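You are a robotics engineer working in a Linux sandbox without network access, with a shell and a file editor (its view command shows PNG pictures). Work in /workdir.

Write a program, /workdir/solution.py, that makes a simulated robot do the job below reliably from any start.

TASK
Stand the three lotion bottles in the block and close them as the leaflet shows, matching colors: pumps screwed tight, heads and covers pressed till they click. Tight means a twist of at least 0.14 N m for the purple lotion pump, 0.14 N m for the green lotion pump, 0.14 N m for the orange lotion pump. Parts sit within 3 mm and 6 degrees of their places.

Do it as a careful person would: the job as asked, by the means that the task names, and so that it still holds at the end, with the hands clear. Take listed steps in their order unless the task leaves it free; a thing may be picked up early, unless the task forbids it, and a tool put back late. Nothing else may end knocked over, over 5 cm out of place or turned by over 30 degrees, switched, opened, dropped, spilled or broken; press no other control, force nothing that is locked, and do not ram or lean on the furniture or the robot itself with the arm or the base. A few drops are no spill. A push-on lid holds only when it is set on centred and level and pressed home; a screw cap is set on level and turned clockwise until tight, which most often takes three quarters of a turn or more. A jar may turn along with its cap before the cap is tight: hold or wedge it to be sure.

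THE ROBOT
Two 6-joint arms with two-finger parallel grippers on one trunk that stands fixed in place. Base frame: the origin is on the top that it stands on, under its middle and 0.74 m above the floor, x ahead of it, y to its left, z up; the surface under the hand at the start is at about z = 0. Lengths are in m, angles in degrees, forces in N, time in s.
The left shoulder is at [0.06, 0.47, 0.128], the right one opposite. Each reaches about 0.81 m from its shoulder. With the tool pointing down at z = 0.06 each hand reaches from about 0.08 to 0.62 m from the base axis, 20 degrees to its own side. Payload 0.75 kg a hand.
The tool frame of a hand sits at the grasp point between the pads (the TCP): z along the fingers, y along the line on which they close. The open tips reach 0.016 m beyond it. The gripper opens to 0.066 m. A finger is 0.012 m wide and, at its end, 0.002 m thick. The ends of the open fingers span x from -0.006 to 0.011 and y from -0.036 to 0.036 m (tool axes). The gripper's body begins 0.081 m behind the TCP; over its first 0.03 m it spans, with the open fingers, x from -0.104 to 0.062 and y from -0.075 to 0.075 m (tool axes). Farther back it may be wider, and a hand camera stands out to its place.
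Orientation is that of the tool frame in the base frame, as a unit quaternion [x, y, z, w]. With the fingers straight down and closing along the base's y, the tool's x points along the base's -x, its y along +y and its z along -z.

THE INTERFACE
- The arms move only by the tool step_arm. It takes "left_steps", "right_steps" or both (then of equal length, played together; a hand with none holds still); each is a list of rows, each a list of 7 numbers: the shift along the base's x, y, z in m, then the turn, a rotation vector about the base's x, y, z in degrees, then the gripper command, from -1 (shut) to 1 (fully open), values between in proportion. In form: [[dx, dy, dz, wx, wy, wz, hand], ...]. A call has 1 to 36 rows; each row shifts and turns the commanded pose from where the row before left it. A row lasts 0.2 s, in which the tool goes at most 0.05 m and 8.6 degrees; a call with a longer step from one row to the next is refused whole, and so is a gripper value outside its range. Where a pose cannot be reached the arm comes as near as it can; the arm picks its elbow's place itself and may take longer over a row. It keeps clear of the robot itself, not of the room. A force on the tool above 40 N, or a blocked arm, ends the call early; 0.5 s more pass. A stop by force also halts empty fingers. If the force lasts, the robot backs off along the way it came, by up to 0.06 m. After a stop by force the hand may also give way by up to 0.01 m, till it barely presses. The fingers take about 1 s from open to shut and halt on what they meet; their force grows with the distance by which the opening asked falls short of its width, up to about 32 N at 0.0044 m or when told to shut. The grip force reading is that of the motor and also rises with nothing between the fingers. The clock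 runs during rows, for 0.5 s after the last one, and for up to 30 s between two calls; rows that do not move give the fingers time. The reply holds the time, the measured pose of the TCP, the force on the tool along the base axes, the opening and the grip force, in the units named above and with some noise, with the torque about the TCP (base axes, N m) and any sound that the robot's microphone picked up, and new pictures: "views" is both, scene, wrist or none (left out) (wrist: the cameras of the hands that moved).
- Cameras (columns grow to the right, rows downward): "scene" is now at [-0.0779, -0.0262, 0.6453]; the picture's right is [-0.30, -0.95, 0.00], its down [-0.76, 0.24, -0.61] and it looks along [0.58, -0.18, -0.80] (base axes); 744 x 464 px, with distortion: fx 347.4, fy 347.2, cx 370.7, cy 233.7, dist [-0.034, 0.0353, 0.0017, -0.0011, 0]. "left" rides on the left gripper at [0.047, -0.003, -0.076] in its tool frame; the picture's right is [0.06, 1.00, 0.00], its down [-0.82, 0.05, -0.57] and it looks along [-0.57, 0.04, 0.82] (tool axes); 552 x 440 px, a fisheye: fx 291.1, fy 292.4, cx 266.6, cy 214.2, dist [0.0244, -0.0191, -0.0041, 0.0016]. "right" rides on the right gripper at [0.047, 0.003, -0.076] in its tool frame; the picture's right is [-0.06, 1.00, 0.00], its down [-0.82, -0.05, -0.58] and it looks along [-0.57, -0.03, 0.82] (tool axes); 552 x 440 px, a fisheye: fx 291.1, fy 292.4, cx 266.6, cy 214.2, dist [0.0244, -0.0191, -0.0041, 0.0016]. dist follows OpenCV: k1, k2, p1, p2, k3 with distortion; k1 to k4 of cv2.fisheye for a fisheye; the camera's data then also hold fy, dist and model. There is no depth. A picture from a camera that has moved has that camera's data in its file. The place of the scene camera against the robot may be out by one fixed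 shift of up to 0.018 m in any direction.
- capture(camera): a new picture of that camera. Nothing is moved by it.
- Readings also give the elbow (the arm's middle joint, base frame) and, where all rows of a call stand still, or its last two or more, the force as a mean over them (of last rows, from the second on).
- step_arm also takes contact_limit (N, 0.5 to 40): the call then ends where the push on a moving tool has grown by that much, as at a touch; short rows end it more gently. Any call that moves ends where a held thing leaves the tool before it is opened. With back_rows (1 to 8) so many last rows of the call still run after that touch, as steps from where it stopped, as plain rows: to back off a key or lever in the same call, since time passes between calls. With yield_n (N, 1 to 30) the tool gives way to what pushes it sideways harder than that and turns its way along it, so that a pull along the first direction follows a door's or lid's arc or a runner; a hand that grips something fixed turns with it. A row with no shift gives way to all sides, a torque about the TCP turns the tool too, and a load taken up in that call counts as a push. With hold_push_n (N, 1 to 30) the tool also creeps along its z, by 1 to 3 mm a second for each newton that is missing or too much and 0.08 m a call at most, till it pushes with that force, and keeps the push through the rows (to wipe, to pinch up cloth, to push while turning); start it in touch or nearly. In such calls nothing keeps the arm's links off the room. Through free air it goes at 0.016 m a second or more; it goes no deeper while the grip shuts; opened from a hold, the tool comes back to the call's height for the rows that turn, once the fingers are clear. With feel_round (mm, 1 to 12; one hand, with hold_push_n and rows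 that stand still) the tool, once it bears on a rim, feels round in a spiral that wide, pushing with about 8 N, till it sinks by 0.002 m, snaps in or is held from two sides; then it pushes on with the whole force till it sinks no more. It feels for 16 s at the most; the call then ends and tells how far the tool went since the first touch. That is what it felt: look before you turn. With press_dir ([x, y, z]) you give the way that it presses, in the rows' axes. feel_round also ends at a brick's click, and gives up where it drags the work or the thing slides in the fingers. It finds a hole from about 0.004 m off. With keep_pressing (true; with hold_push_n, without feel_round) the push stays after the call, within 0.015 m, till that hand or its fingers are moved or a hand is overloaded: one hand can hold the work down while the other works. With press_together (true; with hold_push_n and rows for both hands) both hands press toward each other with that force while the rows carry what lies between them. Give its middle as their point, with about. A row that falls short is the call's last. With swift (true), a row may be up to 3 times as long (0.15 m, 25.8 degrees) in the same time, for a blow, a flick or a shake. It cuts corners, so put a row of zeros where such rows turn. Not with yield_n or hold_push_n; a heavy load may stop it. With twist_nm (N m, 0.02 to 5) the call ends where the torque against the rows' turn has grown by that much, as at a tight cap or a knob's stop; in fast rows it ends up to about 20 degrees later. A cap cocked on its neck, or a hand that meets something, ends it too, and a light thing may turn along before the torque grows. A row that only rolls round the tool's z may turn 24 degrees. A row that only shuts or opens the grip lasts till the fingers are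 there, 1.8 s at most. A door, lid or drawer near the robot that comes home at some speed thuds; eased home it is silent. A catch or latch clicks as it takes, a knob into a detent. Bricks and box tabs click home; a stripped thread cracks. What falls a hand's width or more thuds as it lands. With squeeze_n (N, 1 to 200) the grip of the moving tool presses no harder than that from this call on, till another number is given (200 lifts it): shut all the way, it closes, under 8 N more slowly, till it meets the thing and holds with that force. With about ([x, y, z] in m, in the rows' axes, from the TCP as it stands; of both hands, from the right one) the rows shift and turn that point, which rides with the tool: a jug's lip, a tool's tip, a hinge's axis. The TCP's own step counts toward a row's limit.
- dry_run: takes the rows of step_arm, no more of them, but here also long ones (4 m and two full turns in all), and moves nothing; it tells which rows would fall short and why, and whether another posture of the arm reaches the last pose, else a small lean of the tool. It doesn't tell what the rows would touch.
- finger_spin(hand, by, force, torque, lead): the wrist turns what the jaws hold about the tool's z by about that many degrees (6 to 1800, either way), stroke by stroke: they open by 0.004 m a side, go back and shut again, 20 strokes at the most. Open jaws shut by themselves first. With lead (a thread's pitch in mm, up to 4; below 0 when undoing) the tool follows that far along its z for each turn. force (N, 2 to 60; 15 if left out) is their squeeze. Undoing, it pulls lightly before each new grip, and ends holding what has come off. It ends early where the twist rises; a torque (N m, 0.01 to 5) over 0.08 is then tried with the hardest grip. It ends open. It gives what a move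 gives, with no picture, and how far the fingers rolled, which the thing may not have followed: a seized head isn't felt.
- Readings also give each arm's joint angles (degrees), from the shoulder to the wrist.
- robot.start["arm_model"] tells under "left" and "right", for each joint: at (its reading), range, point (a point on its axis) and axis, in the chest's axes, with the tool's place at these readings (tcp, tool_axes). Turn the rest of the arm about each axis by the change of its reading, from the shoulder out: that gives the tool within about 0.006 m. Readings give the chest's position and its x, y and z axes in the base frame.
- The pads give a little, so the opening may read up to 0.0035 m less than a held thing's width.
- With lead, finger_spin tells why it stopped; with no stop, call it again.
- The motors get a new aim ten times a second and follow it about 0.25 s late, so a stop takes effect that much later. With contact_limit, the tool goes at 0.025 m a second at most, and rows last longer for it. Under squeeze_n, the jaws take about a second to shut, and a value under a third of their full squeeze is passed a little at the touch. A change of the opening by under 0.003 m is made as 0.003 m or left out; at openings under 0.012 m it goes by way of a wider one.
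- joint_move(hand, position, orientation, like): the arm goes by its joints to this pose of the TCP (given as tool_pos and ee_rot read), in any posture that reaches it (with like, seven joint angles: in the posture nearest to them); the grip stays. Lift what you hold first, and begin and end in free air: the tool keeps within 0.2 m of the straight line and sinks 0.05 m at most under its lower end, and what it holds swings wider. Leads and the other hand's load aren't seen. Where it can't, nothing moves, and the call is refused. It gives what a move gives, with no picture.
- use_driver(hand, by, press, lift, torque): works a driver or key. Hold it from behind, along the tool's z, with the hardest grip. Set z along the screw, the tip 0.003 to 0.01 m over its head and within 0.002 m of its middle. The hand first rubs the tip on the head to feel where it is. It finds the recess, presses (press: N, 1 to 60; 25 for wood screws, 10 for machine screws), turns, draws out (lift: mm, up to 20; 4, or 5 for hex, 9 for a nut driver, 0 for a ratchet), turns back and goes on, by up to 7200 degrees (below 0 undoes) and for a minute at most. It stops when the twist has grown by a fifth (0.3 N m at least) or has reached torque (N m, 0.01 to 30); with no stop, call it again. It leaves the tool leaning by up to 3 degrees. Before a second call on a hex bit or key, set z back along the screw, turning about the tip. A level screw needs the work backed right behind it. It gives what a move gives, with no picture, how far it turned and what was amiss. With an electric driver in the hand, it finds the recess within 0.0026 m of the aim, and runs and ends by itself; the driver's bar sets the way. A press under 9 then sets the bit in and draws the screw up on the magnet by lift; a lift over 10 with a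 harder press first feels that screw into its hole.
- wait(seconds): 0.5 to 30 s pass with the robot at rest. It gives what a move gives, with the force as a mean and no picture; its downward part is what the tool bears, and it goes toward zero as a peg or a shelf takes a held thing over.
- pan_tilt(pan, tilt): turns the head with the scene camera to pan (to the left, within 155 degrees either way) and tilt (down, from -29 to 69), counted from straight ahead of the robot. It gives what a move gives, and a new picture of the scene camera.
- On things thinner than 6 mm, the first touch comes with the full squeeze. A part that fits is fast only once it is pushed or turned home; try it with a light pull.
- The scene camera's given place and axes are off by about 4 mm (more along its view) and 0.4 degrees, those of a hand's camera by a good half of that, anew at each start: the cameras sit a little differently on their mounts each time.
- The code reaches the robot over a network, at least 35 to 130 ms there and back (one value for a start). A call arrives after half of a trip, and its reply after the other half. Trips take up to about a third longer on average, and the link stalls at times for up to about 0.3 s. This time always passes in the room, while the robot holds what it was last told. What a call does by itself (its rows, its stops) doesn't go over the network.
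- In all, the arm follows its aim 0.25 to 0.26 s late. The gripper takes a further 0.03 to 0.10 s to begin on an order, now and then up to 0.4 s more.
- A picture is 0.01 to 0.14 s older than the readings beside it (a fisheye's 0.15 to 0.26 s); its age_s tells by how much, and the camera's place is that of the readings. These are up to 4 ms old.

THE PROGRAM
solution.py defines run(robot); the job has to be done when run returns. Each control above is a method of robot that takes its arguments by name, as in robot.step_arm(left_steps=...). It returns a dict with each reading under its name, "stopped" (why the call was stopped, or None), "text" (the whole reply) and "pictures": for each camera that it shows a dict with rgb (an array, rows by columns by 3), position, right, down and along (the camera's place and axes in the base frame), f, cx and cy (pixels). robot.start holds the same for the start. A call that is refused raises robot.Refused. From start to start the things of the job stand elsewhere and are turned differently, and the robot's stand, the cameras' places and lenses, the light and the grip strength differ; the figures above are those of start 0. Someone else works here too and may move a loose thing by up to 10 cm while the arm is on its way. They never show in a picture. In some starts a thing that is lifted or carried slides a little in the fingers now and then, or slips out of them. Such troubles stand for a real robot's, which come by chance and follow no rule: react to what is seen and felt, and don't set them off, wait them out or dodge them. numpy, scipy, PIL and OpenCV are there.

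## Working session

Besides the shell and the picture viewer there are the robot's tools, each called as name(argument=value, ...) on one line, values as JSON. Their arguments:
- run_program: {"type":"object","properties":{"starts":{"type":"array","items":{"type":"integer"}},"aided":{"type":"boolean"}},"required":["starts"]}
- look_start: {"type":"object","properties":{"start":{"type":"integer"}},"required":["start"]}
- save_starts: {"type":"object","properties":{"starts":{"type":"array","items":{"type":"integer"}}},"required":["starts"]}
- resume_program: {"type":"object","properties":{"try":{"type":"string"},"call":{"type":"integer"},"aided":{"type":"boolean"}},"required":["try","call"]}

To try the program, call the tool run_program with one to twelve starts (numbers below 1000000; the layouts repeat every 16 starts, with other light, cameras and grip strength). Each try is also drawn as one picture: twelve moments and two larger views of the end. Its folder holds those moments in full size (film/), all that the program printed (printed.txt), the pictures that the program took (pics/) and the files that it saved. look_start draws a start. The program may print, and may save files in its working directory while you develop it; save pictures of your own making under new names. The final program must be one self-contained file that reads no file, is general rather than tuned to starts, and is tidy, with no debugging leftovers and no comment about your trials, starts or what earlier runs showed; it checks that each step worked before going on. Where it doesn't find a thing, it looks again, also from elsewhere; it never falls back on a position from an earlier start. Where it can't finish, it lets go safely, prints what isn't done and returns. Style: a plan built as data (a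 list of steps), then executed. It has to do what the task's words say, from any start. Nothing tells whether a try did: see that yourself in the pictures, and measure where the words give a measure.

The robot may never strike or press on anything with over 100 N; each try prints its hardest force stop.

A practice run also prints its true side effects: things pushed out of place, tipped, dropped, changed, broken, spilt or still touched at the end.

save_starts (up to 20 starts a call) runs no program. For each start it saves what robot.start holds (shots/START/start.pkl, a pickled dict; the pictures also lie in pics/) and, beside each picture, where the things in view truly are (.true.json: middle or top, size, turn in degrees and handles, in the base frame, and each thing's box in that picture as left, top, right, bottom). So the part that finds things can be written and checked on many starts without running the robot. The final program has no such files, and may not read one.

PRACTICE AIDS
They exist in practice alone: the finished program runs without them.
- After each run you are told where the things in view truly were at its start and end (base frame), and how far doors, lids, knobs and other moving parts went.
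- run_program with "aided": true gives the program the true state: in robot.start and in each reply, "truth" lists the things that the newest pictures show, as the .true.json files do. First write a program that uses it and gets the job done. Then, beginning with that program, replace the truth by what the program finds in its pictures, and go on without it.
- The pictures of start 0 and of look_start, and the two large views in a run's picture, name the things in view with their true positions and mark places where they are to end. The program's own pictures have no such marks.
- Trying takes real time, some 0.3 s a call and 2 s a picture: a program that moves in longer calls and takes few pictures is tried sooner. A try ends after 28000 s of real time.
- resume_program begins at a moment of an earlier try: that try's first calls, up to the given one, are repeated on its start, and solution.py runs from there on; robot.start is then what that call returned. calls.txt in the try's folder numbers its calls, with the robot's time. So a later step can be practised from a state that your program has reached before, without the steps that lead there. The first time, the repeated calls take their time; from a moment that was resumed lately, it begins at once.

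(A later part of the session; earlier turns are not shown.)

View /workdir/tmp/m1.png

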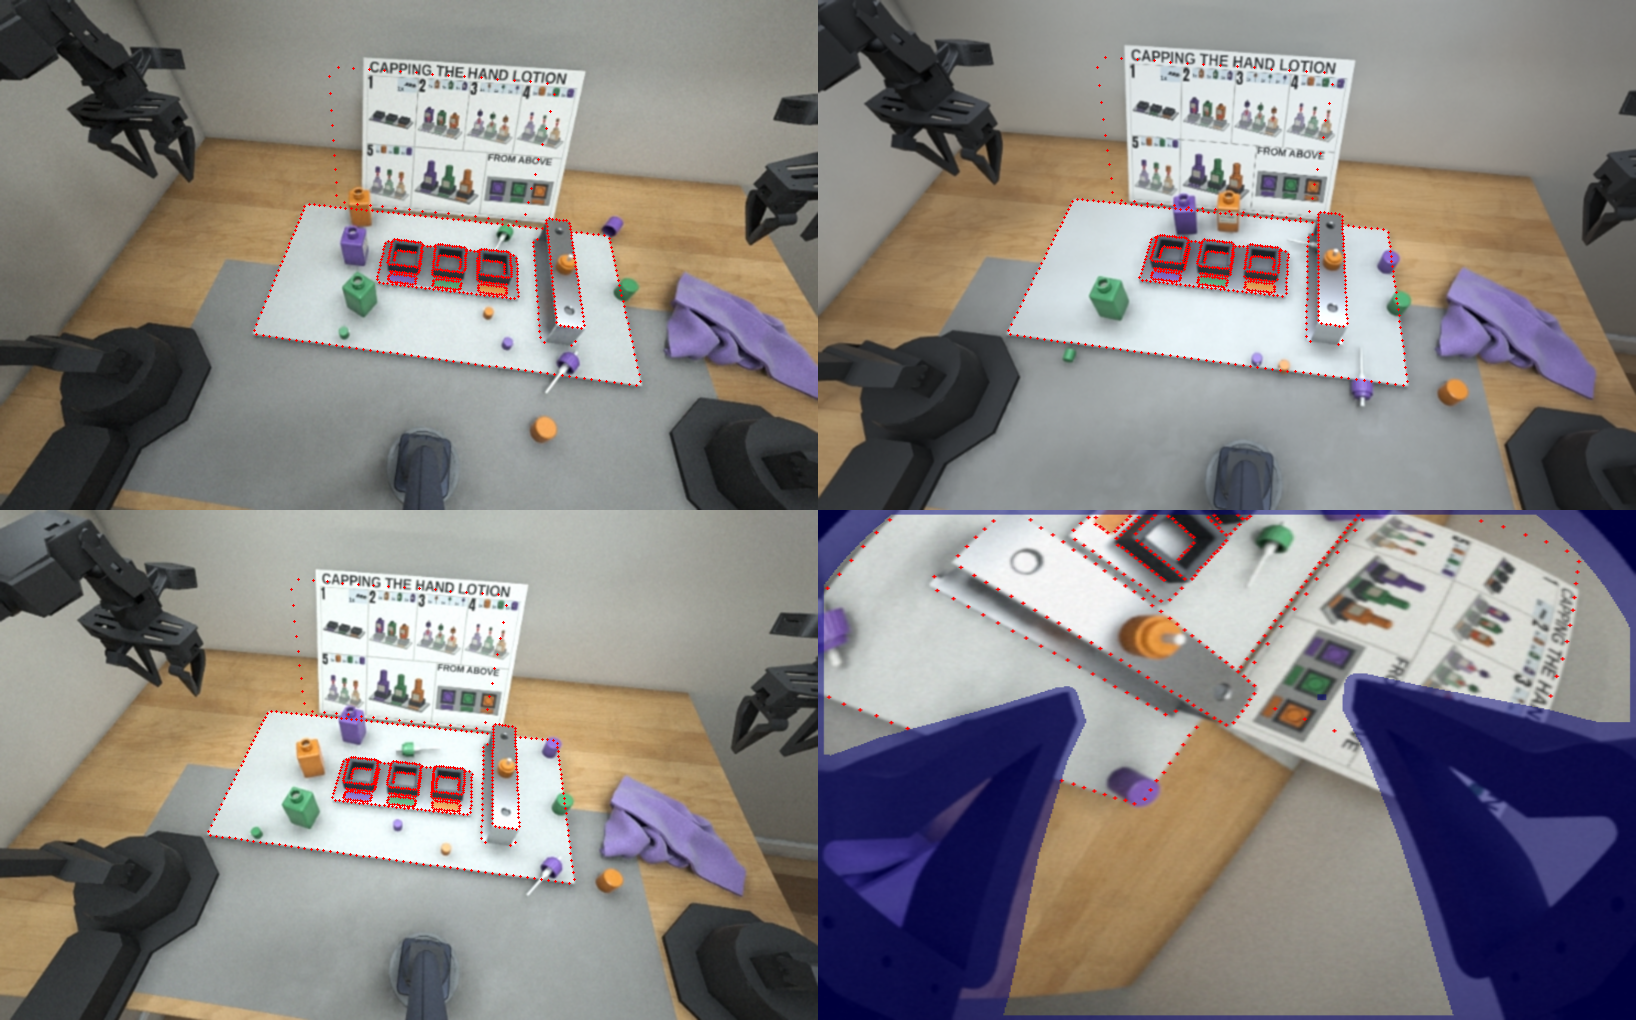

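```bash
cd /workdir && ls && wc -l src/* dev/* && cat src/a_math.py && cat src/b_camera.py
```

```text
dev
exp
mkexp.sh
pics
runs
shots
solution.py
src
start0
tmp
  134 src/a_math.py
  171 src/b_camera.py
  300 src/c_fixtures.py
  158 src/e_arm.py
   34 dev/base0.py
   46 dev/base1.py
   24 dev/geo.py
   31 dev/kin0.py
    9 dev/lib.py
    7 dev/mksnap.py
   16 dev/mont.py
   23 dev/srv.py
   19 dev/t1.py
   29 dev/t10.py
   23 dev/t11.py
   32 dev/t12.py
   22 dev/t13.py
   16 dev/t14.py
   38 dev/t2.py
   15 dev/t3.py
   10 dev/t4.py
    6 dev/t5.py
   32 dev/t6.py
   56 dev/t7.py
   35 dev/t8.py
   23 dev/t9.py
  132 dev/vis0.py
   15 dev/zoom.py
 1456 total
"""Stands three lotion bottles in their block and closes them with pump, head and cover."""
import itertools
from dataclasses import dataclass, field

import cv2
import numpy as np
from scipy import ndimage
from scipy.spatial.transform import Rotation

# ---------------------------------------------------------------- poses (4 x 4 matrices; m, rad)

DEG = np.pi / 180
X, Y, Z = np.eye(3)


def rot(vector):
    return cv2.Rodrigues(np.asarray(vector, float))[0]


def rotvec(matrix):
    return Rotation.from_matrix(matrix).as_rotvec()


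def pose(place=(0, 0, 0), turn=None):
    T = np.eye(4)
    T[:3, 3] = place
    if turn is not None:
        T[:3, :3] = turn
    return T


def inv(T):
    return pose(-T[:3, 3] @ T[:3, :3], T[:3, :3].T)


def carry(T, points):
    return np.asarray(points, float) @ T[:3, :3].T + T[:3, 3]


def shifted(T, by):
    return pose(T[:3, 3] + by, T[:3, :3])


def nudged(T, twist):
    """T turned about its own origin by twist[:3] and shifted by twist[3:], in outer axes."""
    return pose(T[:3, 3] + twist[3:], rot(twist[:3]) @ T[:3, :3])


def twist_between(A, B):
    return np.r_[rotvec(B[:3, :3] @ A[:3, :3].T), B[:3, 3] - A[:3, 3]]


def norm(v):
    return np.linalg.norm(v, axis=-1)


def unit(v):
    return v / (norm(v)[..., None] + 1e-12)


def wrap(angle):
    return (angle + np.pi) % (2 * np.pi) - np.pi


def turn_onto(a, b):
    """The shortest rotation that takes direction a to direction b."""
    axis = np.cross(a, b)
    if norm(axis) < 1e-9:
        axis = np.cross(a, X if abs(a[0]) < 0.9 else Y) * 1e-9
    return rot(unit(axis * 1e6) * np.arctan2(norm(axis), a @ b))


def downward(yaw, lean=0.0):
    """Tool axes with the fingers down, leaning by `lean` toward the heading `yaw`."""
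    return rot(Z * yaw) @ rot(Y * (np.pi - lean))


# ---------------------------------------------------------------- arm kinematics

HANDS = ("left", "right")
SIDE = {"left": -1.0, "right": 1.0}
SHOULDER = {h: np.array([0.06, -0.47 * s, 0.1279]) for h, s in SIDE.items()}
UPPER_ARM, FOREARM, HAND_LENGTH = np.hypot(0.3, 0.06), 0.3, 0.1997
CRANK = np.arctan2(0.06, 0.3)


def chain(hand, q):
    """Shoulder, elbow and wrist, the six joint axes and the tool pose at joint angles q."""
    s = SIDE[hand]
    waist = rot(Z * s * q[0])
    forearm = waist @ rot(Y * (q[1] + q[2]))
    rolled = forearm @ rot(Z * s * q[3])
    tool = rolled @ rot(Y * q[4]) @ rot(Z * s * q[5])
    elbow = SHOULDER[hand] + UPPER_ARM * waist @ [np.sin(q[1] + CRANK), 0, np.cos(q[1] + CRANK)]
    wrist = elbow + FOREARM * forearm[:, 2]
    points = np.array([SHOULDER[hand], SHOULDER[hand], elbow, wrist, wrist, wrist])
    axes = np.array([s * Z, waist[:, 1], waist[:, 1], s * forearm[:, 2], rolled[:, 1], s * tool[:, 2]])
    return points, axes, pose(wrist + HAND_LENGTH * tool[:, 2], tool)


def forward(hand, q):
    return chain(hand, q)[2]


def jacobian(hand, q):
    """Rows: the tool's turn, then its shift, for each joint (columns)."""
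    points, axes, T = chain(hand, q)
    return np.c_[axes, np.cross(axes, T[:3, 3] - points)].T


def inverse(hand, T, flipped=False):
    """Joint angles for one tool pose or a stack of them; NaN where out of reach."""
    s = SIDE[hand]
    R = T[..., :3, :3]
    w = T[..., :3, 3] - HAND_LENGTH * R[..., 2] - SHOULDER[hand]
    d = np.where(norm(w) < UPPER_ARM + FOREARM - 1e-4, np.maximum(norm(w), 0.01), np.nan)
    heading = np.arctan2(w[..., 1], w[..., 0])
    slope = np.arctan2(norm(w[..., :2]), w[..., 2])
    upper = slope - np.arccos((UPPER_ARM ** 2 + d * d - FOREARM ** 2) / (2 * UPPER_ARM * d)) - CRANK
    fore = slope + np.arccos((FOREARM ** 2 + d * d - UPPER_ARM ** 2) / (2 * FOREARM * d))
    ch, sh, cf, sf = np.cos(heading), np.sin(heading), np.cos(fore), np.sin(fore)
    back = np.stack([ch * cf, sh * cf, -sf, -sh, ch, 0 * ch, ch * sf, sh * sf, cf], -1)
    M = back.reshape(R.shape) @ R
    k = -1.0 if flipped else 1.0
    return np.stack([s * heading, upper, fore - upper,
                     s * np.arctan2(k * M[..., 1, 2], k * M[..., 0, 2]),
                     k * np.arccos(np.clip(M[..., 2, 2], -1, 1)),
                     s * np.arctan2(k * M[..., 2, 1], -k * M[..., 2, 0])], -1)


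def inverse_near(hand, T, like):
    both = [inverse(hand, T, flipped) for flipped in (False, True)]
    return min(both, key=lambda q: np.abs(q - like).sum())


# ---------------------------------------------------------------- solids

@dataclass
class Solid:
    """A box, or a cylinder along its z, given by its pose and half sizes."""
    T: np.ndarray
    half: np.ndarray
    round: bool = False

    def placed(self, T):
        return Solid(T @ self.T, self.half, self.round)

    def distance(self, points):
        p = np.abs((points - self.T[:3, 3]) @ self.T[:3, :3])
        if self.round:
            d = np.stack([np.hypot(p[..., 0], p[..., 1]) - self.half[0], p[..., 2] - self.half[2]], -1)
        else:
            d = p - self.half
        return norm(np.maximum(d, 0)) + np.minimum(d.max(-1), 0)

    def hides(self, eye, points):
        """Which sight lines from the eye to the points pass through the solid."""
        a = (eye - self.T[:3, 3]) @ self.T[:3, :3]
        d = (points - eye) @ self.T[:3, :3] + 1e-12
        half = self.half - 0.0004
        near, far = (-half * np.sign(d) - a) / d, (half * np.sign(d) - a) / d
        if self.round:
            square = (d[:, :2] ** 2).sum(1)
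            middle = -d[:, :2] @ a[:2] / square
            reach = middle ** 2 - (a[:2] @ a[:2] - half[0] ** 2) / square
            reach = np.sign(reach) * np.sqrt(np.abs(reach))
            near[:, :2], far[:, :2] = (middle - reach)[:, None], (middle + reach)[:, None]
        near, far = near.max(1), far.min(1)
        return (near < far) & (far > 0) & (near < 1)


def box(middle, half):
    return Solid(pose(middle), np.array(half, float))


def cylinder(radius, low, high):
    return Solid(pose((0, 0, (low + high) / 2)), np.array([radius, radius, (high - low) / 2]), True)


def in_reach(solids, middle, radius):
    return [s for s in solids if s.distance(middle) < radius]


# ---------------------------------------------------------------- pictures

COLOURS = ("purple", "green", "orange")
HUES = {"purple": (266, 22, 0.20, 0.34), "green": (140, 28, 0.18, 0.32), "orange": (27, 13, 0.50, 0.64)}
FINGER_SECTIONS = ((0.016, -0.002, 0.008, 0.0, 0.003), (0.0, -0.006, 0.011, 0.001, 0.010),
                   (-0.025, -0.016, 0.018, 0.003, 0.021), (-0.040, -0.022, 0.022, 0.004, 0.026),
                   (-0.048, -0.026, 0.029, 0.005, 0.028), (-0.058, -0.027, 0.026, 0.005, 0.029),
                   (-0.075, -0.026, 0.022, 0.005, 0.040))


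def sample(image, uv):
    """Bilinear lookup at an array of pixel positions."""
    flat = uv.reshape(-1, 2).astype(np.float32)
    padded = np.vstack([flat, np.zeros((256 - len(flat) % 256, 2), np.float32)]).reshape(-1, 256, 2)
    values = cv2.remap(image, padded, None, cv2.INTER_LINEAR, borderMode=cv2.BORDER_REPLICATE)
    return values.reshape((-1,) + image.shape[2:])[:len(flat)].reshape(uv.shape[:-1] + image.shape[2:])


def ramp(value, low, high):
    return np.clip((value - low) / (high - low), 0, 1)


class View:
    """A picture with its lens and the camera's pose T."""

    def __init__(self, camera, picture, q=None):
        self.camera, self.q = camera, q
        self.fisheye, self.dist = picture["model"] == "fisheye", picture["dist"]
        self.focal = np.array([picture["f"], picture["fy"]])
        self.centre = np.array([picture["cx"], picture["cy"]])
        u, _, vt = np.linalg.svd(np.array([picture["right"], picture["down"], picture["along"]], float).T)
        self.T = self.read = pose(picture["position"], u @ vt)
        self.image = cv2.GaussianBlur(picture["rgb"].astype(np.float32), (0, 0), 0.7)
        self.usable = np.zeros(self.image.shape[:2], bool)
        self.usable[4:-4, 4:-4] = True
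        if self.fisheye:
            rows, columns = np.indices(self.usable.shape)
            self.usable &= np.hypot(columns - self.centre[0], rows - self.centre[1]) < 1.04 * self.focal[0]
        self.framed = self.usable.copy()

    @property
    def eye(self):
        return self.T[:3, 3]

    def lens(self, p):
        """Pixels of points given in the camera's axes."""
        d = self.dist
        if self.fisheye:
            r = np.hypot(p[..., 0], p[..., 1]) + 1e-12
            angle = np.arctan2(r, p[..., 2])
            a2 = np.minimum(angle * angle, 2.0)
            xy = p[..., :2] * (angle * (1 + a2 * (d[0] + a2 * (d[1] + a2 * (d[2] + a2 * d[3])))) / r)[..., None]
        else:
            xy = np.clip(p[..., :2] / np.maximum(p[..., 2:], 1e-6), -3, 3)
            r2 = (xy * xy).sum(-1, keepdims=True)
            skew = np.array([d[3], d[2]])
            xy = xy * (1 + r2 * (d[0] + r2 * (d[1] + r2 * d[4])) + 2 * (xy @ skew)[..., None]) + r2 * skew
        return xy * self.focal + self.centre

    def project(self, points):
        return self.lens((points - self.eye) @ self.T[:3, :3])

    def pixels_per_metre(self, point):
        return self.focal[0] / norm(point - self.eye)

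    def at(self, image, uv):
        rows, columns = image.shape[:2]
        return image[np.clip(uv[..., 1] + 0.5, 0, rows - 1).astype(int),
                     np.clip(uv[..., 0] + 0.5, 0, columns - 1).astype(int)]

    def sees(self, points, solids=()):
        seen = self.at(self.usable, self.project(points))
        for solid in solids:
            seen &= ~solid.hides(self.eye, points)
        return seen

    def gradient(self, points, normals):
        """How far each point's image moves along its image normal per metre of shift."""
        moved = self.project(points[:, None] + 1e-5 * np.eye(3)) - self.project(points)[:, None]
        return (moved * normals[:, None]).sum(2) / 1e-5

    def mask_fingers(self, tool, width):
        mask = np.zeros(self.usable.shape, np.uint8)
        for side in (-1, 1):
            rings = np.array([[[x, side * (width / 2 + y), z] for x in np.linspace(x0, x1, 5) for y in (y0, y1)]
                              for z, x0, x1, y0, y1 in FINGER_SECTIONS])
            uv = self.project(carry(tool, rings)).astype(np.int32)
            for pair in zip(uv, uv[1:]):
                cv2.fillConvexPoly(mask, cv2.convexHull(np.vstack(pair)), 1)
        gap = cv2.distanceTransform(1 - mask, cv2.DIST_L2, 3)
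        dark = cv2.dilate(((self.image.max(2) < 60) & (gap < 22)).astype(np.uint8), np.ones((5, 5)))
        self.usable = self.framed & (gap > 5) & (dark == 0)

    def find_colours(self, white):
        """Per pixel and colour: how surely it belongs to a thing of that colour, 0 to 255."""
        hue, saturation, value = cv2.split(cv2.cvtColor(self.image / white.astype(np.float32), cv2.COLOR_RGB2HSV))
        saturation = saturation * value / (value + 8)
        self.tint = {}
        for colour, (middle, span, low, high) in HUES.items():
            fit = ramp(np.abs(hue - middle), span + 10, span) * ramp(saturation, low, high)
            self.tint[colour] = (255 * fit).astype(np.uint8)

    def tint_at(self, colour, uv):
        return sample(self.tint[colour], uv) / 255.0


def edge_offsets(view, uv, normals, reach, weigh):
    """The strongest edge on each search line: its offset in pixels and its strength."""
    steps = np.arange(-reach - 1, reach + 1.01, 0.5)
    line = uv[:, None] + steps[:, None] * normals[:, None]
    along = 1.2 * normals[:, None, ::-1] * [1, -1]
    profile = (sample(view.image, line - along) + sample(view.image, line) + sample(view.image, line + along)) / 3
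    change, steps, line = profile[:, 2:] - profile[:, :-2], steps[1:-1], line[:, 1:-1]
    size = norm(change) / np.sqrt(3)
    score = np.zeros_like(size)
    score[:, 1:-1] = (size[:, 1:-1] >= size[:, :-2]) & (size[:, 1:-1] > size[:, 2:])
    score *= weigh(line, change, size) * np.exp(-0.5 * (steps / (0.8 * reach)) ** 2)
    rows, best = np.arange(len(uv)), np.clip(score.argmax(1), 1, len(steps) - 2)
    a, b, c = (size[rows, best + k] for k in (-1, 0, 1))
    offsets = steps[best] + 0.5 * np.clip(0.5 * (a - c) / (a - 2 * b + c - 1e-9), -0.5, 0.5)
    return offsets, score[rows, best] * np.exp(0.5 * (steps[best] / (0.8 * reach)) ** 2)
```

```bash
cd /workdir && cat src/c_fixtures.py && cat src/e_arm.py && cat dev/lib.py dev/t14.py
```

```text
# ---------------------------------------------------------------- block, board, rack and leaflet

BOARD_TOP, BOARD_HALF = 0.010, (0.1592, 0.3292)
POCKET_FLOOR, POCKET_TOP, POCKET_INNER, POCKET_OUTER = 0.0207, 0.0445, 0.02175, 0.0296
POCKETS = {colour: np.array([0.0082, y, POCKET_FLOOR]) for colour, y in zip(COLOURS, (0.085, 0.0, -0.085))}
PATCH_X, PATCH_HALF = -0.0358, (0.009, 0.026)
RACK_TOP = 0.0766
LEAFLET = pose(turn=rot(Y * 20 * DEG)) @ pose((0, 0, 0.141))


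def outline_edges(T, half, step, polarity, far_side_only=False):
    """Samples of a rectangle's edges: point, tangent, outward, polarity (+1: brighter outside), flag."""
    rows = []
    for axis, sign in itertools.product((0, 1), (-1, 1)):
        out, tangent = sign * T[:3, axis], T[:3, 1 - axis]
        n = max(2, round(2 * half[1 - axis] / step))
        for s in (np.arange(n) + 0.5) / n * 2 - 1:
            point = T[:3, 3] + out * half[axis] + tangent * s * (half[1 - axis] - 0.002)
            rows.append([*point, *tangent, *out, polarity, far_side_only])
    return np.array(rows, float)


def block_model():
    edges = [outline_edges(pose((0, 0, POCKET_FLOOR)), (0.0496, 0.1318), 0.008, 0)]
    solids = [box((0, 0, 0.015), (0.0496, 0.1318, 0.0057))]
    wall, rise = (POCKET_OUTER - POCKET_INNER) / 2, (POCKET_TOP - POCKET_FLOOR) / 2
    for floor in POCKETS.values():
        edges += [outline_edges(pose(floor + 2 * rise * Z), [POCKET_OUTER] * 2, 0.005, 1, True),
                  outline_edges(pose(floor), [POCKET_OUTER] * 2, 0.005, 1),
                  outline_edges(pose(floor), [POCKET_INNER] * 2, 0.005, -1),
                  outline_edges(pose((PATCH_X, *floor[1:])), PATCH_HALF, 0.005, 0)]
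        for way in (X, -X, Y, -Y):
            half = np.where(way != 0, wall, [POCKET_OUTER, POCKET_OUTER, rise])
            solids.append(box(floor + way * (POCKET_INNER + wall) + rise * Z, half))
    return np.vstack(edges), solids


FIXTURES = {
    "block": block_model(),
    "board": (outline_edges(pose((0, 0, BOARD_TOP)), BOARD_HALF, 0.012, -1),
              [box((0, 0, 0), (*BOARD_HALF, BOARD_TOP))]),
    "rack": (np.vstack([outline_edges(pose((0, 0, RACK_TOP)), (0.115, 0.022), 0.008, 0),
                        outline_edges(pose((0, 0, BOARD_TOP + 0.002)), (0.115, 0.030), 0.012, 0)]),
             [box((0, 0, RACK_TOP - 0.002), (0.115, 0.022, 0.002)), box((0, 0, 0.011), (0.115, 0.030, 0.0015)),
              box((0.1135, 0, 0.043), (0.002, 0.022, 0.033)), box((-0.1135, 0, 0.043), (0.002, 0.022, 0.033))]),
    "leaflet": (outline_edges(LEAFLET @ pose(turn=rot(Y * 90 * DEG)), (0.141, 0.21), 0.03, -1),
                [Solid(LEAFLET @ pose((0.02, 0, 0)), np.array([0.022, 0.21, 0.143]))]),
}


def flat_pose(place):
    return pose((place[0], place[1], 0), rot(Z * place[2]))


def place_edges(edges, T):
    turned = (edges[:, :9].reshape(-1, 3, 3) @ T[:3, :3].T).reshape(-1, 9)
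    return np.c_[turned[:, :3] + T[:3, 3], turned[:, 3:], edges[:, 9:]]


def image_normals(view, edges):
    uv = view.project(edges[:, :3])
    normals = unit(view.project(edges[:, :3] + 5e-4 * edges[:, 3:6]) - uv)[:, ::-1] * [-1, 1]
    outward = view.project(edges[:, :3] + 5e-4 * edges[:, 6:9]) - uv
    return uv, normals * np.where((outward * normals).sum(1) < 0, -1, 1)[:, None]


def edge_maps(view, size, bins=16):
    """Per direction of rising brightness: how near each pixel is to such an edge."""
    grey = np.sqrt(view.image.mean(2))
    gx, gy = cv2.Sobel(grey, -1, 1, 0) / 8, cv2.Sobel(grey, -1, 0, 1) / 8
    strength, angle = np.minimum(np.hypot(gx, gy) / 0.35, 1) * view.usable, np.arctan2(gy, gx)
    maps = []
    for k in range(bins):
        near = (strength * np.maximum(np.cos(angle - 2 * np.pi * k / bins), 0) ** 12).astype(np.float32)
        near = cv2.GaussianBlur(cv2.dilate(near, np.ones((size, size))), (0, 0), size / 2)
        maps.append((near - 0.6 * cv2.blur(near, (41, 41))) * view.usable)
    return np.array(maps)


def edge_support(view, maps, uv, normals, polarity):
    bins = len(maps)
    k = np.round(np.arctan2(normals[..., 1], normals[..., 0]) * bins / (2 * np.pi)).astype(int)
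    rows = np.clip(uv[..., 1] + 0.5, 0, maps.shape[1] - 1).astype(int)
    columns = np.clip(uv[..., 0] + 0.5, 0, maps.shape[2] - 1).astype(int)
    rising, falling = maps[k % bins, rows, columns], maps[(k + bins // 2) % bins, rows, columns]
    return np.where(polarity > 0, rising, np.where(polarity < 0, falling, np.maximum(rising, falling)))


def search_fixture(view, name, taken=()):
    """The likeliest places (x, y, yaw) of a fixture in an overview picture, best first."""
    cell, margin = 0.005, 80
    xs, ys = np.arange(0.1, 0.62, cell), np.arange(-0.45, 0.45, cell)
    grid = np.stack(np.meshgrid(xs[0] + cell * np.arange(-margin, len(xs) + margin),
                                ys[0] + cell * np.arange(-margin, len(ys) + margin), indexing="ij"), -1)
    maps, edges, cache = edge_maps(view, 3), FIXTURES[name][0][::2], {}

    def level(z):
        return np.dstack([grid, np.full(grid.shape[:2], z)])

    def support(z, turn, polarity):
        if (z, turn, polarity) not in cache:
            out = rot(Z * turn * np.pi / 12) @ X
            rows = np.tile([0, 0, 0, *np.cross(Z, out), *out], (grid.size // 2, 1))
            rows[:, :3] = level(z).reshape(-1, 3)
            found = edge_support(view, maps, *image_normals(view, rows), polarity)
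            found *= view.sees(rows[:, :3], taken)
            cache[z, turn, polarity] = found.reshape(grid.shape[:2]).astype(np.float32)
        return cache[z, turn, polarity]

    def window(image, offset):
        i, j = np.round(offset[:2] / cell).astype(int) + margin
        return image[i:i + len(xs), j:j + len(ys)]

    if name == "leaflet":
        edges = edges[np.abs(edges[:, 5]) < 0.1]
    patches = {c: view.tint_at(c, view.project(level(POCKET_FLOOR))) for c in COLOURS if name == "block"}
    yaws = np.arange(*{"block": (-180, 180, 3), "leaflet": (-40, 40, 2)}.get(name, (-90, 90, 2))) * DEG
    scores = np.zeros((len(yaws), len(xs), len(ys)), np.float32)
    for score, yaw in zip(scores, yaws):
        T = flat_pose((0, 0, yaw))
        for e in place_edges(edges, T):
            turn = round(np.arctan2(e[7], e[6]) * 12 / np.pi) % 24
            score += window(support(round(e[2], 3), turn, e[9]), e) / len(edges)
        for colour, along in itertools.product(patches, (-0.018, 0, 0.018)):
            score += window(patches[colour], carry(T, [PATCH_X, POCKETS[colour][1] + along, 0])) / 25
    places = []
    for _ in range(5):
        k, i, j = np.unravel_index(scores.argmax(), scores.shape)
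        places.append(np.array([xs[i], ys[j], yaws[k]]))
        scores[max(k - 2, 0):k + 3, max(i - 2, 0):i + 3, max(j - 2, 0):j + 3] = -1
    return places


class Calibration:
    """A Kalman filter over the arms' errors and the fixtures' places, fed by edges in pictures.

    Per arm: six joint offsets, a twist of its base and a twist of its camera's mount."""

    ARM = np.r_[np.array([1.5, 1, 1, 4, 3, 4]) * DEG, [0.5 * DEG] * 3, 0.008, 0.008, 0.004,
                [0.25 * DEG] * 3, [0.0025] * 3]
    STRAY = {True: np.repeat([0.08 * DEG, 0.0004], 3), False: np.repeat([1.0 * DEG, 0.014], 3)}
    START = {"left": 0, "right": 18, **{name: 36 + 3 * i for i, name in enumerate(FIXTURES)}}

    def __init__(self):
        self.x = np.zeros(36 + 3 * len(FIXTURES))
        self.P = np.diag(np.r_[self.ARM, self.ARM, np.ones(3 * len(FIXTURES))] ** 2)
        self.found = []
        self.white = {}

    def errors(self, hand, x=None):
        return (self.x if x is None else x)[self.START[hand]:][:18].reshape(3, 6)

    def base(self, hand, x=None):
        return nudged(pose(SHOULDER[hand]), self.errors(hand, x)[1]) @ pose(-SHOULDER[hand])

    def tool(self, hand, q, x=None):
        return self.base(hand, x) @ forward(hand, q + self.errors(hand, x)[0])

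    def joints(self, hand, T):
        return inverse(hand, inv(self.base(hand)) @ T) - self.errors(hand)[0]

    def camera(self, view, x=None):
        if view.camera not in HANDS:
            return view.read
        mount = nudged(np.eye(4), self.errors(view.camera, x)[2])
        return self.tool(view.camera, view.q, x) @ mount @ inv(forward(view.camera, view.q)) @ view.read

    def place(self, name, x=None):
        return flat_pose((self.x if x is None else x)[self.START[name]:])

    def put(self, name, place):
        i = slice(self.START[name], self.START[name] + 3)
        self.x[i], self.P[i], self.P[:, i] = place, 0, 0
        self.P[i, i] = np.diag([0.01, 0.01, 3 * DEG]) ** 2
        self.found = [n for n in self.found if n != name] + [name]

    def loosen(self, name, shift, turn):
        i = slice(self.START[name], self.START[name] + 3)
        self.P[i, i] += np.diag([shift, shift, turn]) ** 2

    def solids(self, names=None, x=None):
        return [s.placed(self.place(n, x)) for n in self.found if names is None or n in names
                for s in FIXTURES[n][1]]

    def visible_edges(self, view, x, others):
        """Edge samples in view; the last column holds their fixture's index in the state."""
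        names = [n for n in self.found if n != "leaflet"]
        edges = np.vstack([np.insert(place_edges(FIXTURES[n][0], self.place(n, x)), 11, self.START[n], 1)
                           for n in names])
        facing = ((edges[:, :3] - view.eye) * edges[:, 6:9]).sum(1) < 0
        edges = edges[view.sees(edges[:, :3]) & ~(facing & (edges[:, 10] > 0))]
        return edges[view.sees(edges[:, :3], self.solids(names, x) + list(others))]

    def camera_jacobian(self, view, x):
        """Twist of the camera per unit of each state and of the picture's own stray twist."""
        J = np.c_[np.zeros((6, len(self.x))), np.eye(6)]
        if view.camera in HANDS:
            T = self.camera(view, x)
            for i in self.START[view.camera] + np.arange(18):
                J[:, i] = twist_between(T, self.camera(view, x + 1e-5 * (np.arange(len(x)) == i))) / 1e-5
        return J

    def guesses(self, view, others):
        """Twists of a poorly known camera under which the fixtures' edges line up best."""
        edges = self.visible_edges(view, self.x, others)[::2]
        steps = np.arange(-10.5, 10.6, 1.5) * DEG
        turns = np.array([w for w in itertools.product(steps, repeat=3) if norm(np.array(w)) < 11 * DEG])
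        R = Rotation.from_rotvec(turns).as_matrix()
        pivot = carry(view.T, [0, 0.08, -0.07])
        eyes = pivot + R @ (view.eye - pivot)
        uv = view.lens((edges[:, :3] - eyes[:, None]) @ (R @ view.T[:3, :3]))
        normals = image_normals(view, edges)[1]
        scores = edge_support(view, edge_maps(view, 5), uv, normals, edges[:, 9]).sum(1)
        for _ in range(4):
            i = scores.argmax()
            scores[norm(turns - turns[i]) < 2.7 * DEG] = -np.inf
            yield np.r_[turns[i], eyes[i] - view.eye]

    def align(self, view, guess, reaches, others):
        """Iterated update from one picture: state, covariance, edges and whether each was met."""
        n = len(self.x)
        prior = np.r_[self.x, np.zeros(6)]
        weight = np.diag(np.r_[np.zeros(n), self.STRAY[view.camera in HANDS] ** -2])
        weight[:n, :n] = np.linalg.inv(self.P)
        x, H, met = np.r_[self.x, guess], weight, np.zeros(0, bool)
        for reach in reaches:
            view.T = nudged(self.camera(view, x), x[n:])
            edges = self.visible_edges(view, x, others)
            if len(edges) < 12:
                return prior, self.P, edges, np.zeros(len(edges), bool)

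            def weigh(line, change, size):
                wrong = change.sum(2) * edges[:, 9:10] < 0
                return np.minimum(size * np.where(wrong, 0.1, 1), 25) * view.at(view.usable, line)

            uv, normals = image_normals(view, edges)
            offsets, strength = edge_offsets(view, uv, normals, reach, weigh)
            g, index = view.gradient(edges[:, :3], normals), edges[:, 11].astype(int)
            J = -np.c_[np.cross(edges[:, :3] - view.eye, g), g] @ self.camera_jacobian(view, x)
            rows = np.arange(len(edges))
            J[rows, index], J[rows, index + 1] = g[:, 0], g[:, 1]
            J[rows, index + 2] = g[:, 1] * (edges[:, 0] - x[index]) - g[:, 0] * (edges[:, 1] - x[index + 1])
            step = np.zeros(n + 6)
            for _ in range(3):
                miss = offsets - J @ step
                w = (strength > 4) * np.minimum(strength / 15, 1) / (1 + (miss / (0.3 * reach)) ** 2) ** 2
                w = w / (0.6 * reach) ** 2
                H = J.T @ (J * w[:, None]) + weight
                step += np.linalg.solve(H, J.T @ (w * miss) - weight @ (x + step - prior))
            x, met = x + step, (strength > 4) & (np.abs(offsets - J @ step) < 1)
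        view.T = nudged(self.camera(view, x), x[n:])
        return x, np.linalg.inv(H)[:n, :n], edges, met

    def update(self, view, others=(), keep=True):
        """Sets the view's pose from the fixtures in it. Returns the share of edges met, per fixture."""
        view.T = self.camera(view)
        J = self.camera_jacobian(view, self.x)[:, :len(self.x)]
        doubt = np.sqrt(np.trace((J @ self.P @ J.T)[:3, :3]))
        if doubt > 1.2 * DEG and len(self.visible_edges(view, self.x, others)) > 24:
            tries = [self.align(view, g, (8, 6, 4, 3, 2, 2), others) for g in list(self.guesses(view, others))]
        else:
            wide = view.camera not in HANDS or doubt > 0.4 * DEG
            tries = [self.align(view, np.zeros(6), (8, 6, 4, 3, 2, 2) if wide else (4, 3, 2), others)]
        x, P, edges, met = max(tries, key=lambda t: t[3].sum())
        view.aligned = met.sum() >= 30 and met.mean() > 0.4
        view.T = nudged(self.camera(view, x), x[-6:]) if view.aligned else self.camera(view)
        if view.aligned and keep:
            self.x, self.P = x[:-6], (P + P.T) / 2
        return {n: met[edges[:, 11] == self.START[n]] for n in self.found}

    def balance(self, view):
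        """Finds the view's colours, taking the board as white."""
        pixels = view.image[::4, ::4][view.usable[::4, ::4]]
        if "board" in self.found:
            grid = np.array(list(itertools.product(np.linspace(-1, 1, 20), np.linspace(-1, 1, 40), [0])))
            points = carry(self.place("board"), grid * [*BOARD_HALF, 0] * 0.95 + BOARD_TOP * Z)
            pixels = sample(view.image, view.project(points[view.sees(points)]))
        pixels = pixels[(pixels.min(1) > 90) & (pixels.max(1) < 250) & (pixels.min(1) > 0.7 * pixels.max(1))]
        if len(pixels) > 60:
            self.white[view.camera] = np.median(pixels / pixels.mean(1, keepdims=True), 0)
        view.find_colours(self.white.get(view.camera, np.ones(3)))

    def find_fixture(self, view, name):
        """Searches the overview for a fixture; the candidate whose edges are met best wins."""
        taken = self.solids([n for n in self.found if n not in (name, "board")])
        x, P, T, best = self.x.copy(), self.P.copy(), view.T, None
        for place in search_fixture(view, name, taken):
            self.x, self.P = x.copy(), P.copy()
            self.put(name, place)
            if name == "leaflet":
                return True
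            met = self.update(view)[name]
            if view.aligned and (best is None or met.sum() > 1.1 * best[0]):
                best = met.sum(), self.x, self.P, view.T
        _, self.x, self.P, view.T = best or (0, x, P, T)
        if best is None:
            self.found.remove(name)
        return best is not None


# ---------------------------------------------------------------- driving an arm

FULL_OPENING = 0.066


class Trouble(Exception):
    """A step did not go as planned; the robot looks again and plans anew."""


class Servo:
    """Learns how far each soft joint rests from its command: sag plus friction."""

    def __init__(self, hand):
        self.hand = hand
        self.gains = DEG * np.array([[0.15, 0, 0, 0, 0, 0], [0.85, 0, -1.1, -0.8, -0.9, 0],
                                     [0.40, 0, 0, -0.3, 0, 0], [0.12, 0, 0, 0, -0.7, 0],
                                     [0.22, 0, 0, 0, -0.5, 0], [0.25, 0, 0, 0, 0, 0]])
        spread = DEG * np.array([[0.1, 0.05, 0, 0, 0, 0], [0.3, 0.2, 0.5, 0.4, 0.4, 0],
                                 [0.2, 0.1, 0, 0.3, 0.3, 0], [0.1, 0.05, 0, 0, 0.3, 0.2],
                                 [0.1, 0.05, 0, 0, 0.3, 0.2], [0.1, 0.05, 0, 0, 0, 0.3]])
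        self.doubt = np.array([np.diag(row ** 2) for row in spread])

    @property
    def band(self):
        return np.maximum(self.gains[:, 0], 0.03 * DEG)

    def terms(self, q, way):
        _, axes, T = chain(self.hand, q)
        one = np.ones(6)
        return np.c_[way, one, one * np.sin(q[1] + CRANK), one * np.sin(q[1] + q[2]),
                     axes @ np.cross(Z, T[:3, 2]), axes @ np.cross(Z, T[:3, 0])]

    def lead(self, q, way):
        return (self.terms(q, way) * self.gains).sum(1)

    def learn(self, q, way, lead, joints):
        terms = self.terms(q, way)
        for j in np.nonzero(joints)[0]:
            spread = self.doubt[j] @ terms[j]
            gain = spread / (terms[j] @ spread + (0.12 * DEG) ** 2)
            self.gains[j] += gain * np.clip(lead[j] - terms[j] @ self.gains[j], -0.7 * DEG, 0.7 * DEG)
            self.doubt[j] -= np.outer(gain, spread)


class Arm:
    """One arm, moved in true (calibrated) coordinates."""

    def __init__(self, link, hand, calibration):
        self.link, self.hand, self.calibration = link, hand, calibration
        self.servo = Servo(hand)
        self.opening = FULL_OPENING
        self.way = np.zeros(6)
        self.command = self.q

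    def reading(self, name):
        return np.array(self.link.state[f"{self.hand}_{name}"], float)

    @property
    def read_pose(self):
        return pose(self.reading("tool_pos"), Rotation.from_quat(self.reading("ee_rot")).as_matrix())

    @property
    def q(self):
        coarse = self.reading("joint angles")[[0, 1, 3, 4, 5, 6]] * DEG
        fine = inverse_near(self.hand, self.read_pose, coarse)
        return fine if np.abs(fine - coarse).max() < 2 * DEG else coarse

    @property
    def pose(self):
        return self.calibration.tool(self.hand, self.q)

    @property
    def width(self):
        return float(self.reading("gripper_width"))

    def joints_for(self, T):
        return self.calibration.joints(self.hand, T, self.q)

    def sync(self, q):
        """An absolute move, which also makes the standing command known."""
        command = q + self.servo.lead(q, np.zeros(6))
        T = forward(self.hand, command)
        self.link.call("joint_move", hand=self.hand, position=list(T[:3, 3]),
                       orientation=list(Rotation.from_matrix(T[:3, :3]).as_quat()),
                       like=list(np.insert(command / DEG, 2, 0.0)))
        self.command, self.way = command, np.zeros(6)

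    def send(self, commands, still=2, **options):
        """Plays joint commands as rows. Returns the last reply."""
        rows, last = [], forward(self.hand, self.command)
        grip = float(np.clip(2 * self.opening / FULL_OPENING - 1, -1, 1))
        for command in commands:
            T = forward(self.hand, command)
            step = twist_between(last, T)
            n = int(max(norm(step[3:]) / 0.049, norm(step[:3]) / (8.4 * DEG))) + 1
            rows += [[*step[3:] / n, *step[:3] / n / DEG, grip]] * n
            last, self.command = T, command
        rows += [[0, 0, 0, 0, 0, 0, grip]] * still
        for i in range(0, len(rows), 36):
            reply = self.link.call("step_arm", **{f"{self.hand}_steps": rows[i:i + 36]}, **options)
            if reply["stopped"] or "out of reach" in reply["text"]:
                self.command, self.way = self.q, np.zeros(6)
                reply["stopped"] = reply["stopped"] or "out of reach"
                break
        return reply

    def follow(self, path, still=2, learn=True, **options):
        """Runs through joint angles, leading each joint by its sag and friction."""
        begin = before = self.q
        turned, way, commands = begin.copy(), self.way.copy(), []
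        for q in path:
            new = np.where(np.abs(q - before) > 0.01 * DEG, np.sign(q - before), way)
            turned = np.where(new != way, before, turned)
            way, before = new, q
            commands.append(q + self.servo.lead(q, way))
        self.way = way
        reply = self.send(commands, still, **options)
        if learn and still >= 2 and not reply["stopped"]:
            self.servo.learn(self.q, way, self.command - self.q, np.abs(path[-1] - turned) > 1.5 * DEG)
        return reply

    def line(self, T, pace=0.02):
        """Joint angles along the straight line from where the tool is to T."""
        A = self.pose
        step = twist_between(A, T)
        n = int(max(norm(step[3:]) / pace, norm(step[:3]) / min(pace * 5, 7.5 * DEG))) + 1
        path = np.array([self.joints_for(nudged(A, step * k / n)) for k in range(1, n + 1)])
        if not np.isfinite(path).all():
            raise Trouble("a pose is out of reach")
        return path

    def move(self, T, pace=0.02, **options):
        return self.follow(self.line(T, pace), **options)

    def settle(self, T, across=0.0003, along=0.001, rounds=7):
        """Corrects the command until the tool rests at T. Returns the remaining shift."""
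        goal, stuck = self.joints_for(T), np.zeros(6)
        for _ in range(rounds):
            q, miss = self.q, twist_between(self.pose, T)
            if norm(miss[3:5]) < across and abs(miss[5]) < along and norm(miss[:3]) < 0.6 * DEG:
                break
            error = goal - q
            effect = jacobian(self.hand, q) * error
            share = np.max([norm(effect[3:5].T) / across, np.abs(effect[5]) / along,
                            norm(effect[:3].T) / (0.6 * DEG)], 0)
            way = np.where(share > 0.45, np.sign(error), 0)
            slack = np.where(way == self.way, 0.15 * stuck, 0.8 * np.abs(way - self.way)) * self.servo.band
            self.way = np.where(way != 0, way, self.way)
            self.send([self.command + np.abs(way) * error + way * slack])
            stuck = (way != 0) & (np.abs(self.q - q) < 0.3 * np.abs(error))
        return twist_between(self.pose, T)[3:]

    def set_jaws(self, opening, **options):
        rows = int(abs(opening - self.width) / 0.012) + 3
        self.opening = opening
        return self.send([], still=rows, **options)

import sys,os,pickle,json,time,glob
for f in sorted(glob.glob('/workdir/src/[a-f]_*.py')): exec(compile(open(f).read(),f,'exec'),globals())
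np.set_printoptions(precision=2,suppress=True,linewidth=200)
def draw_edges(v,cal,scale=1.5):
    a=cv2.resize(v.image[:,:,::-1].astype(np.uint8),None,fx=scale,fy=scale,interpolation=cv2.INTER_CUBIC)
    for n in cal.found:
        E=place_edges(FIXTURES[n][0],cal.place(n)); E=E[v.sees(E[:,:3],cal.solids(['block','rack']))]
        for u in (v.project(E[:,:3])+.5)*scale: cv2.circle(a,(int(u[0]),int(u[1])),1,(0,0,255),-1)
    return a
from lib import *
ims=[]
for s in (0,2,13):
    L=pickle.load(open(f'../runs/004_start{s}/log.pkl','rb')); pic=[r['pictures']['scene'] for n,kw,r,c in L if 'scene' in r.get('pictures',{})][-1]
    v=View('scene',pic); cal=Calibration(); cal.balance(v); t=time.time()
    for n in FIXTURES:
        ok=cal.find_fixture(v,n); print(s,n,ok,cal.x[cal.START[n]:][:3]*[1e3,1e3,1/DEG],round(time.time()-t,1))
    print({k:(m.sum(),len(m)) for k,m in cal.update(v).items()}); ims.append(draw_edges(v,cal,1.1))
    for n,kw,r,c in L:
        for h in HANDS:
            if n=='step_arm' and h in r['pictures']:
                q=inverse(h,pose(r[h+'_tool_pos'],Rotation.from_quat(r[h+'_ee_rot']).as_matrix())); w=View(h,r['pictures'][h],q); t=time.time()
                w.T=cal.camera(w); w.mask_fingers(cal.tool(h,q),r[h+'_gripper_width']); m=cal.update(w); print(h[0],int(w.aligned),'%d/%d'%(sum(a.sum() for a in m.values()),sum(len(a) for a in m.values())),end=' | ')
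    print(); print(cal.errors('left')[0]/DEG,cal.errors('right')[0]/DEG,cal.x[36:].reshape(-1,3)*[1e3,1e3,1/DEG],time.time()-t)
a=draw_edges(w,cal,1); a[~w.usable]//=2; a[~w.usable,0]+=60; ims.append(cv2.resize(a,ims[0].shape[1::-1]))
cv2.imwrite('../tmp/m1.png',np.vstack([np.hstack(ims[:2]),np.hstack(ims[2:])]))
```

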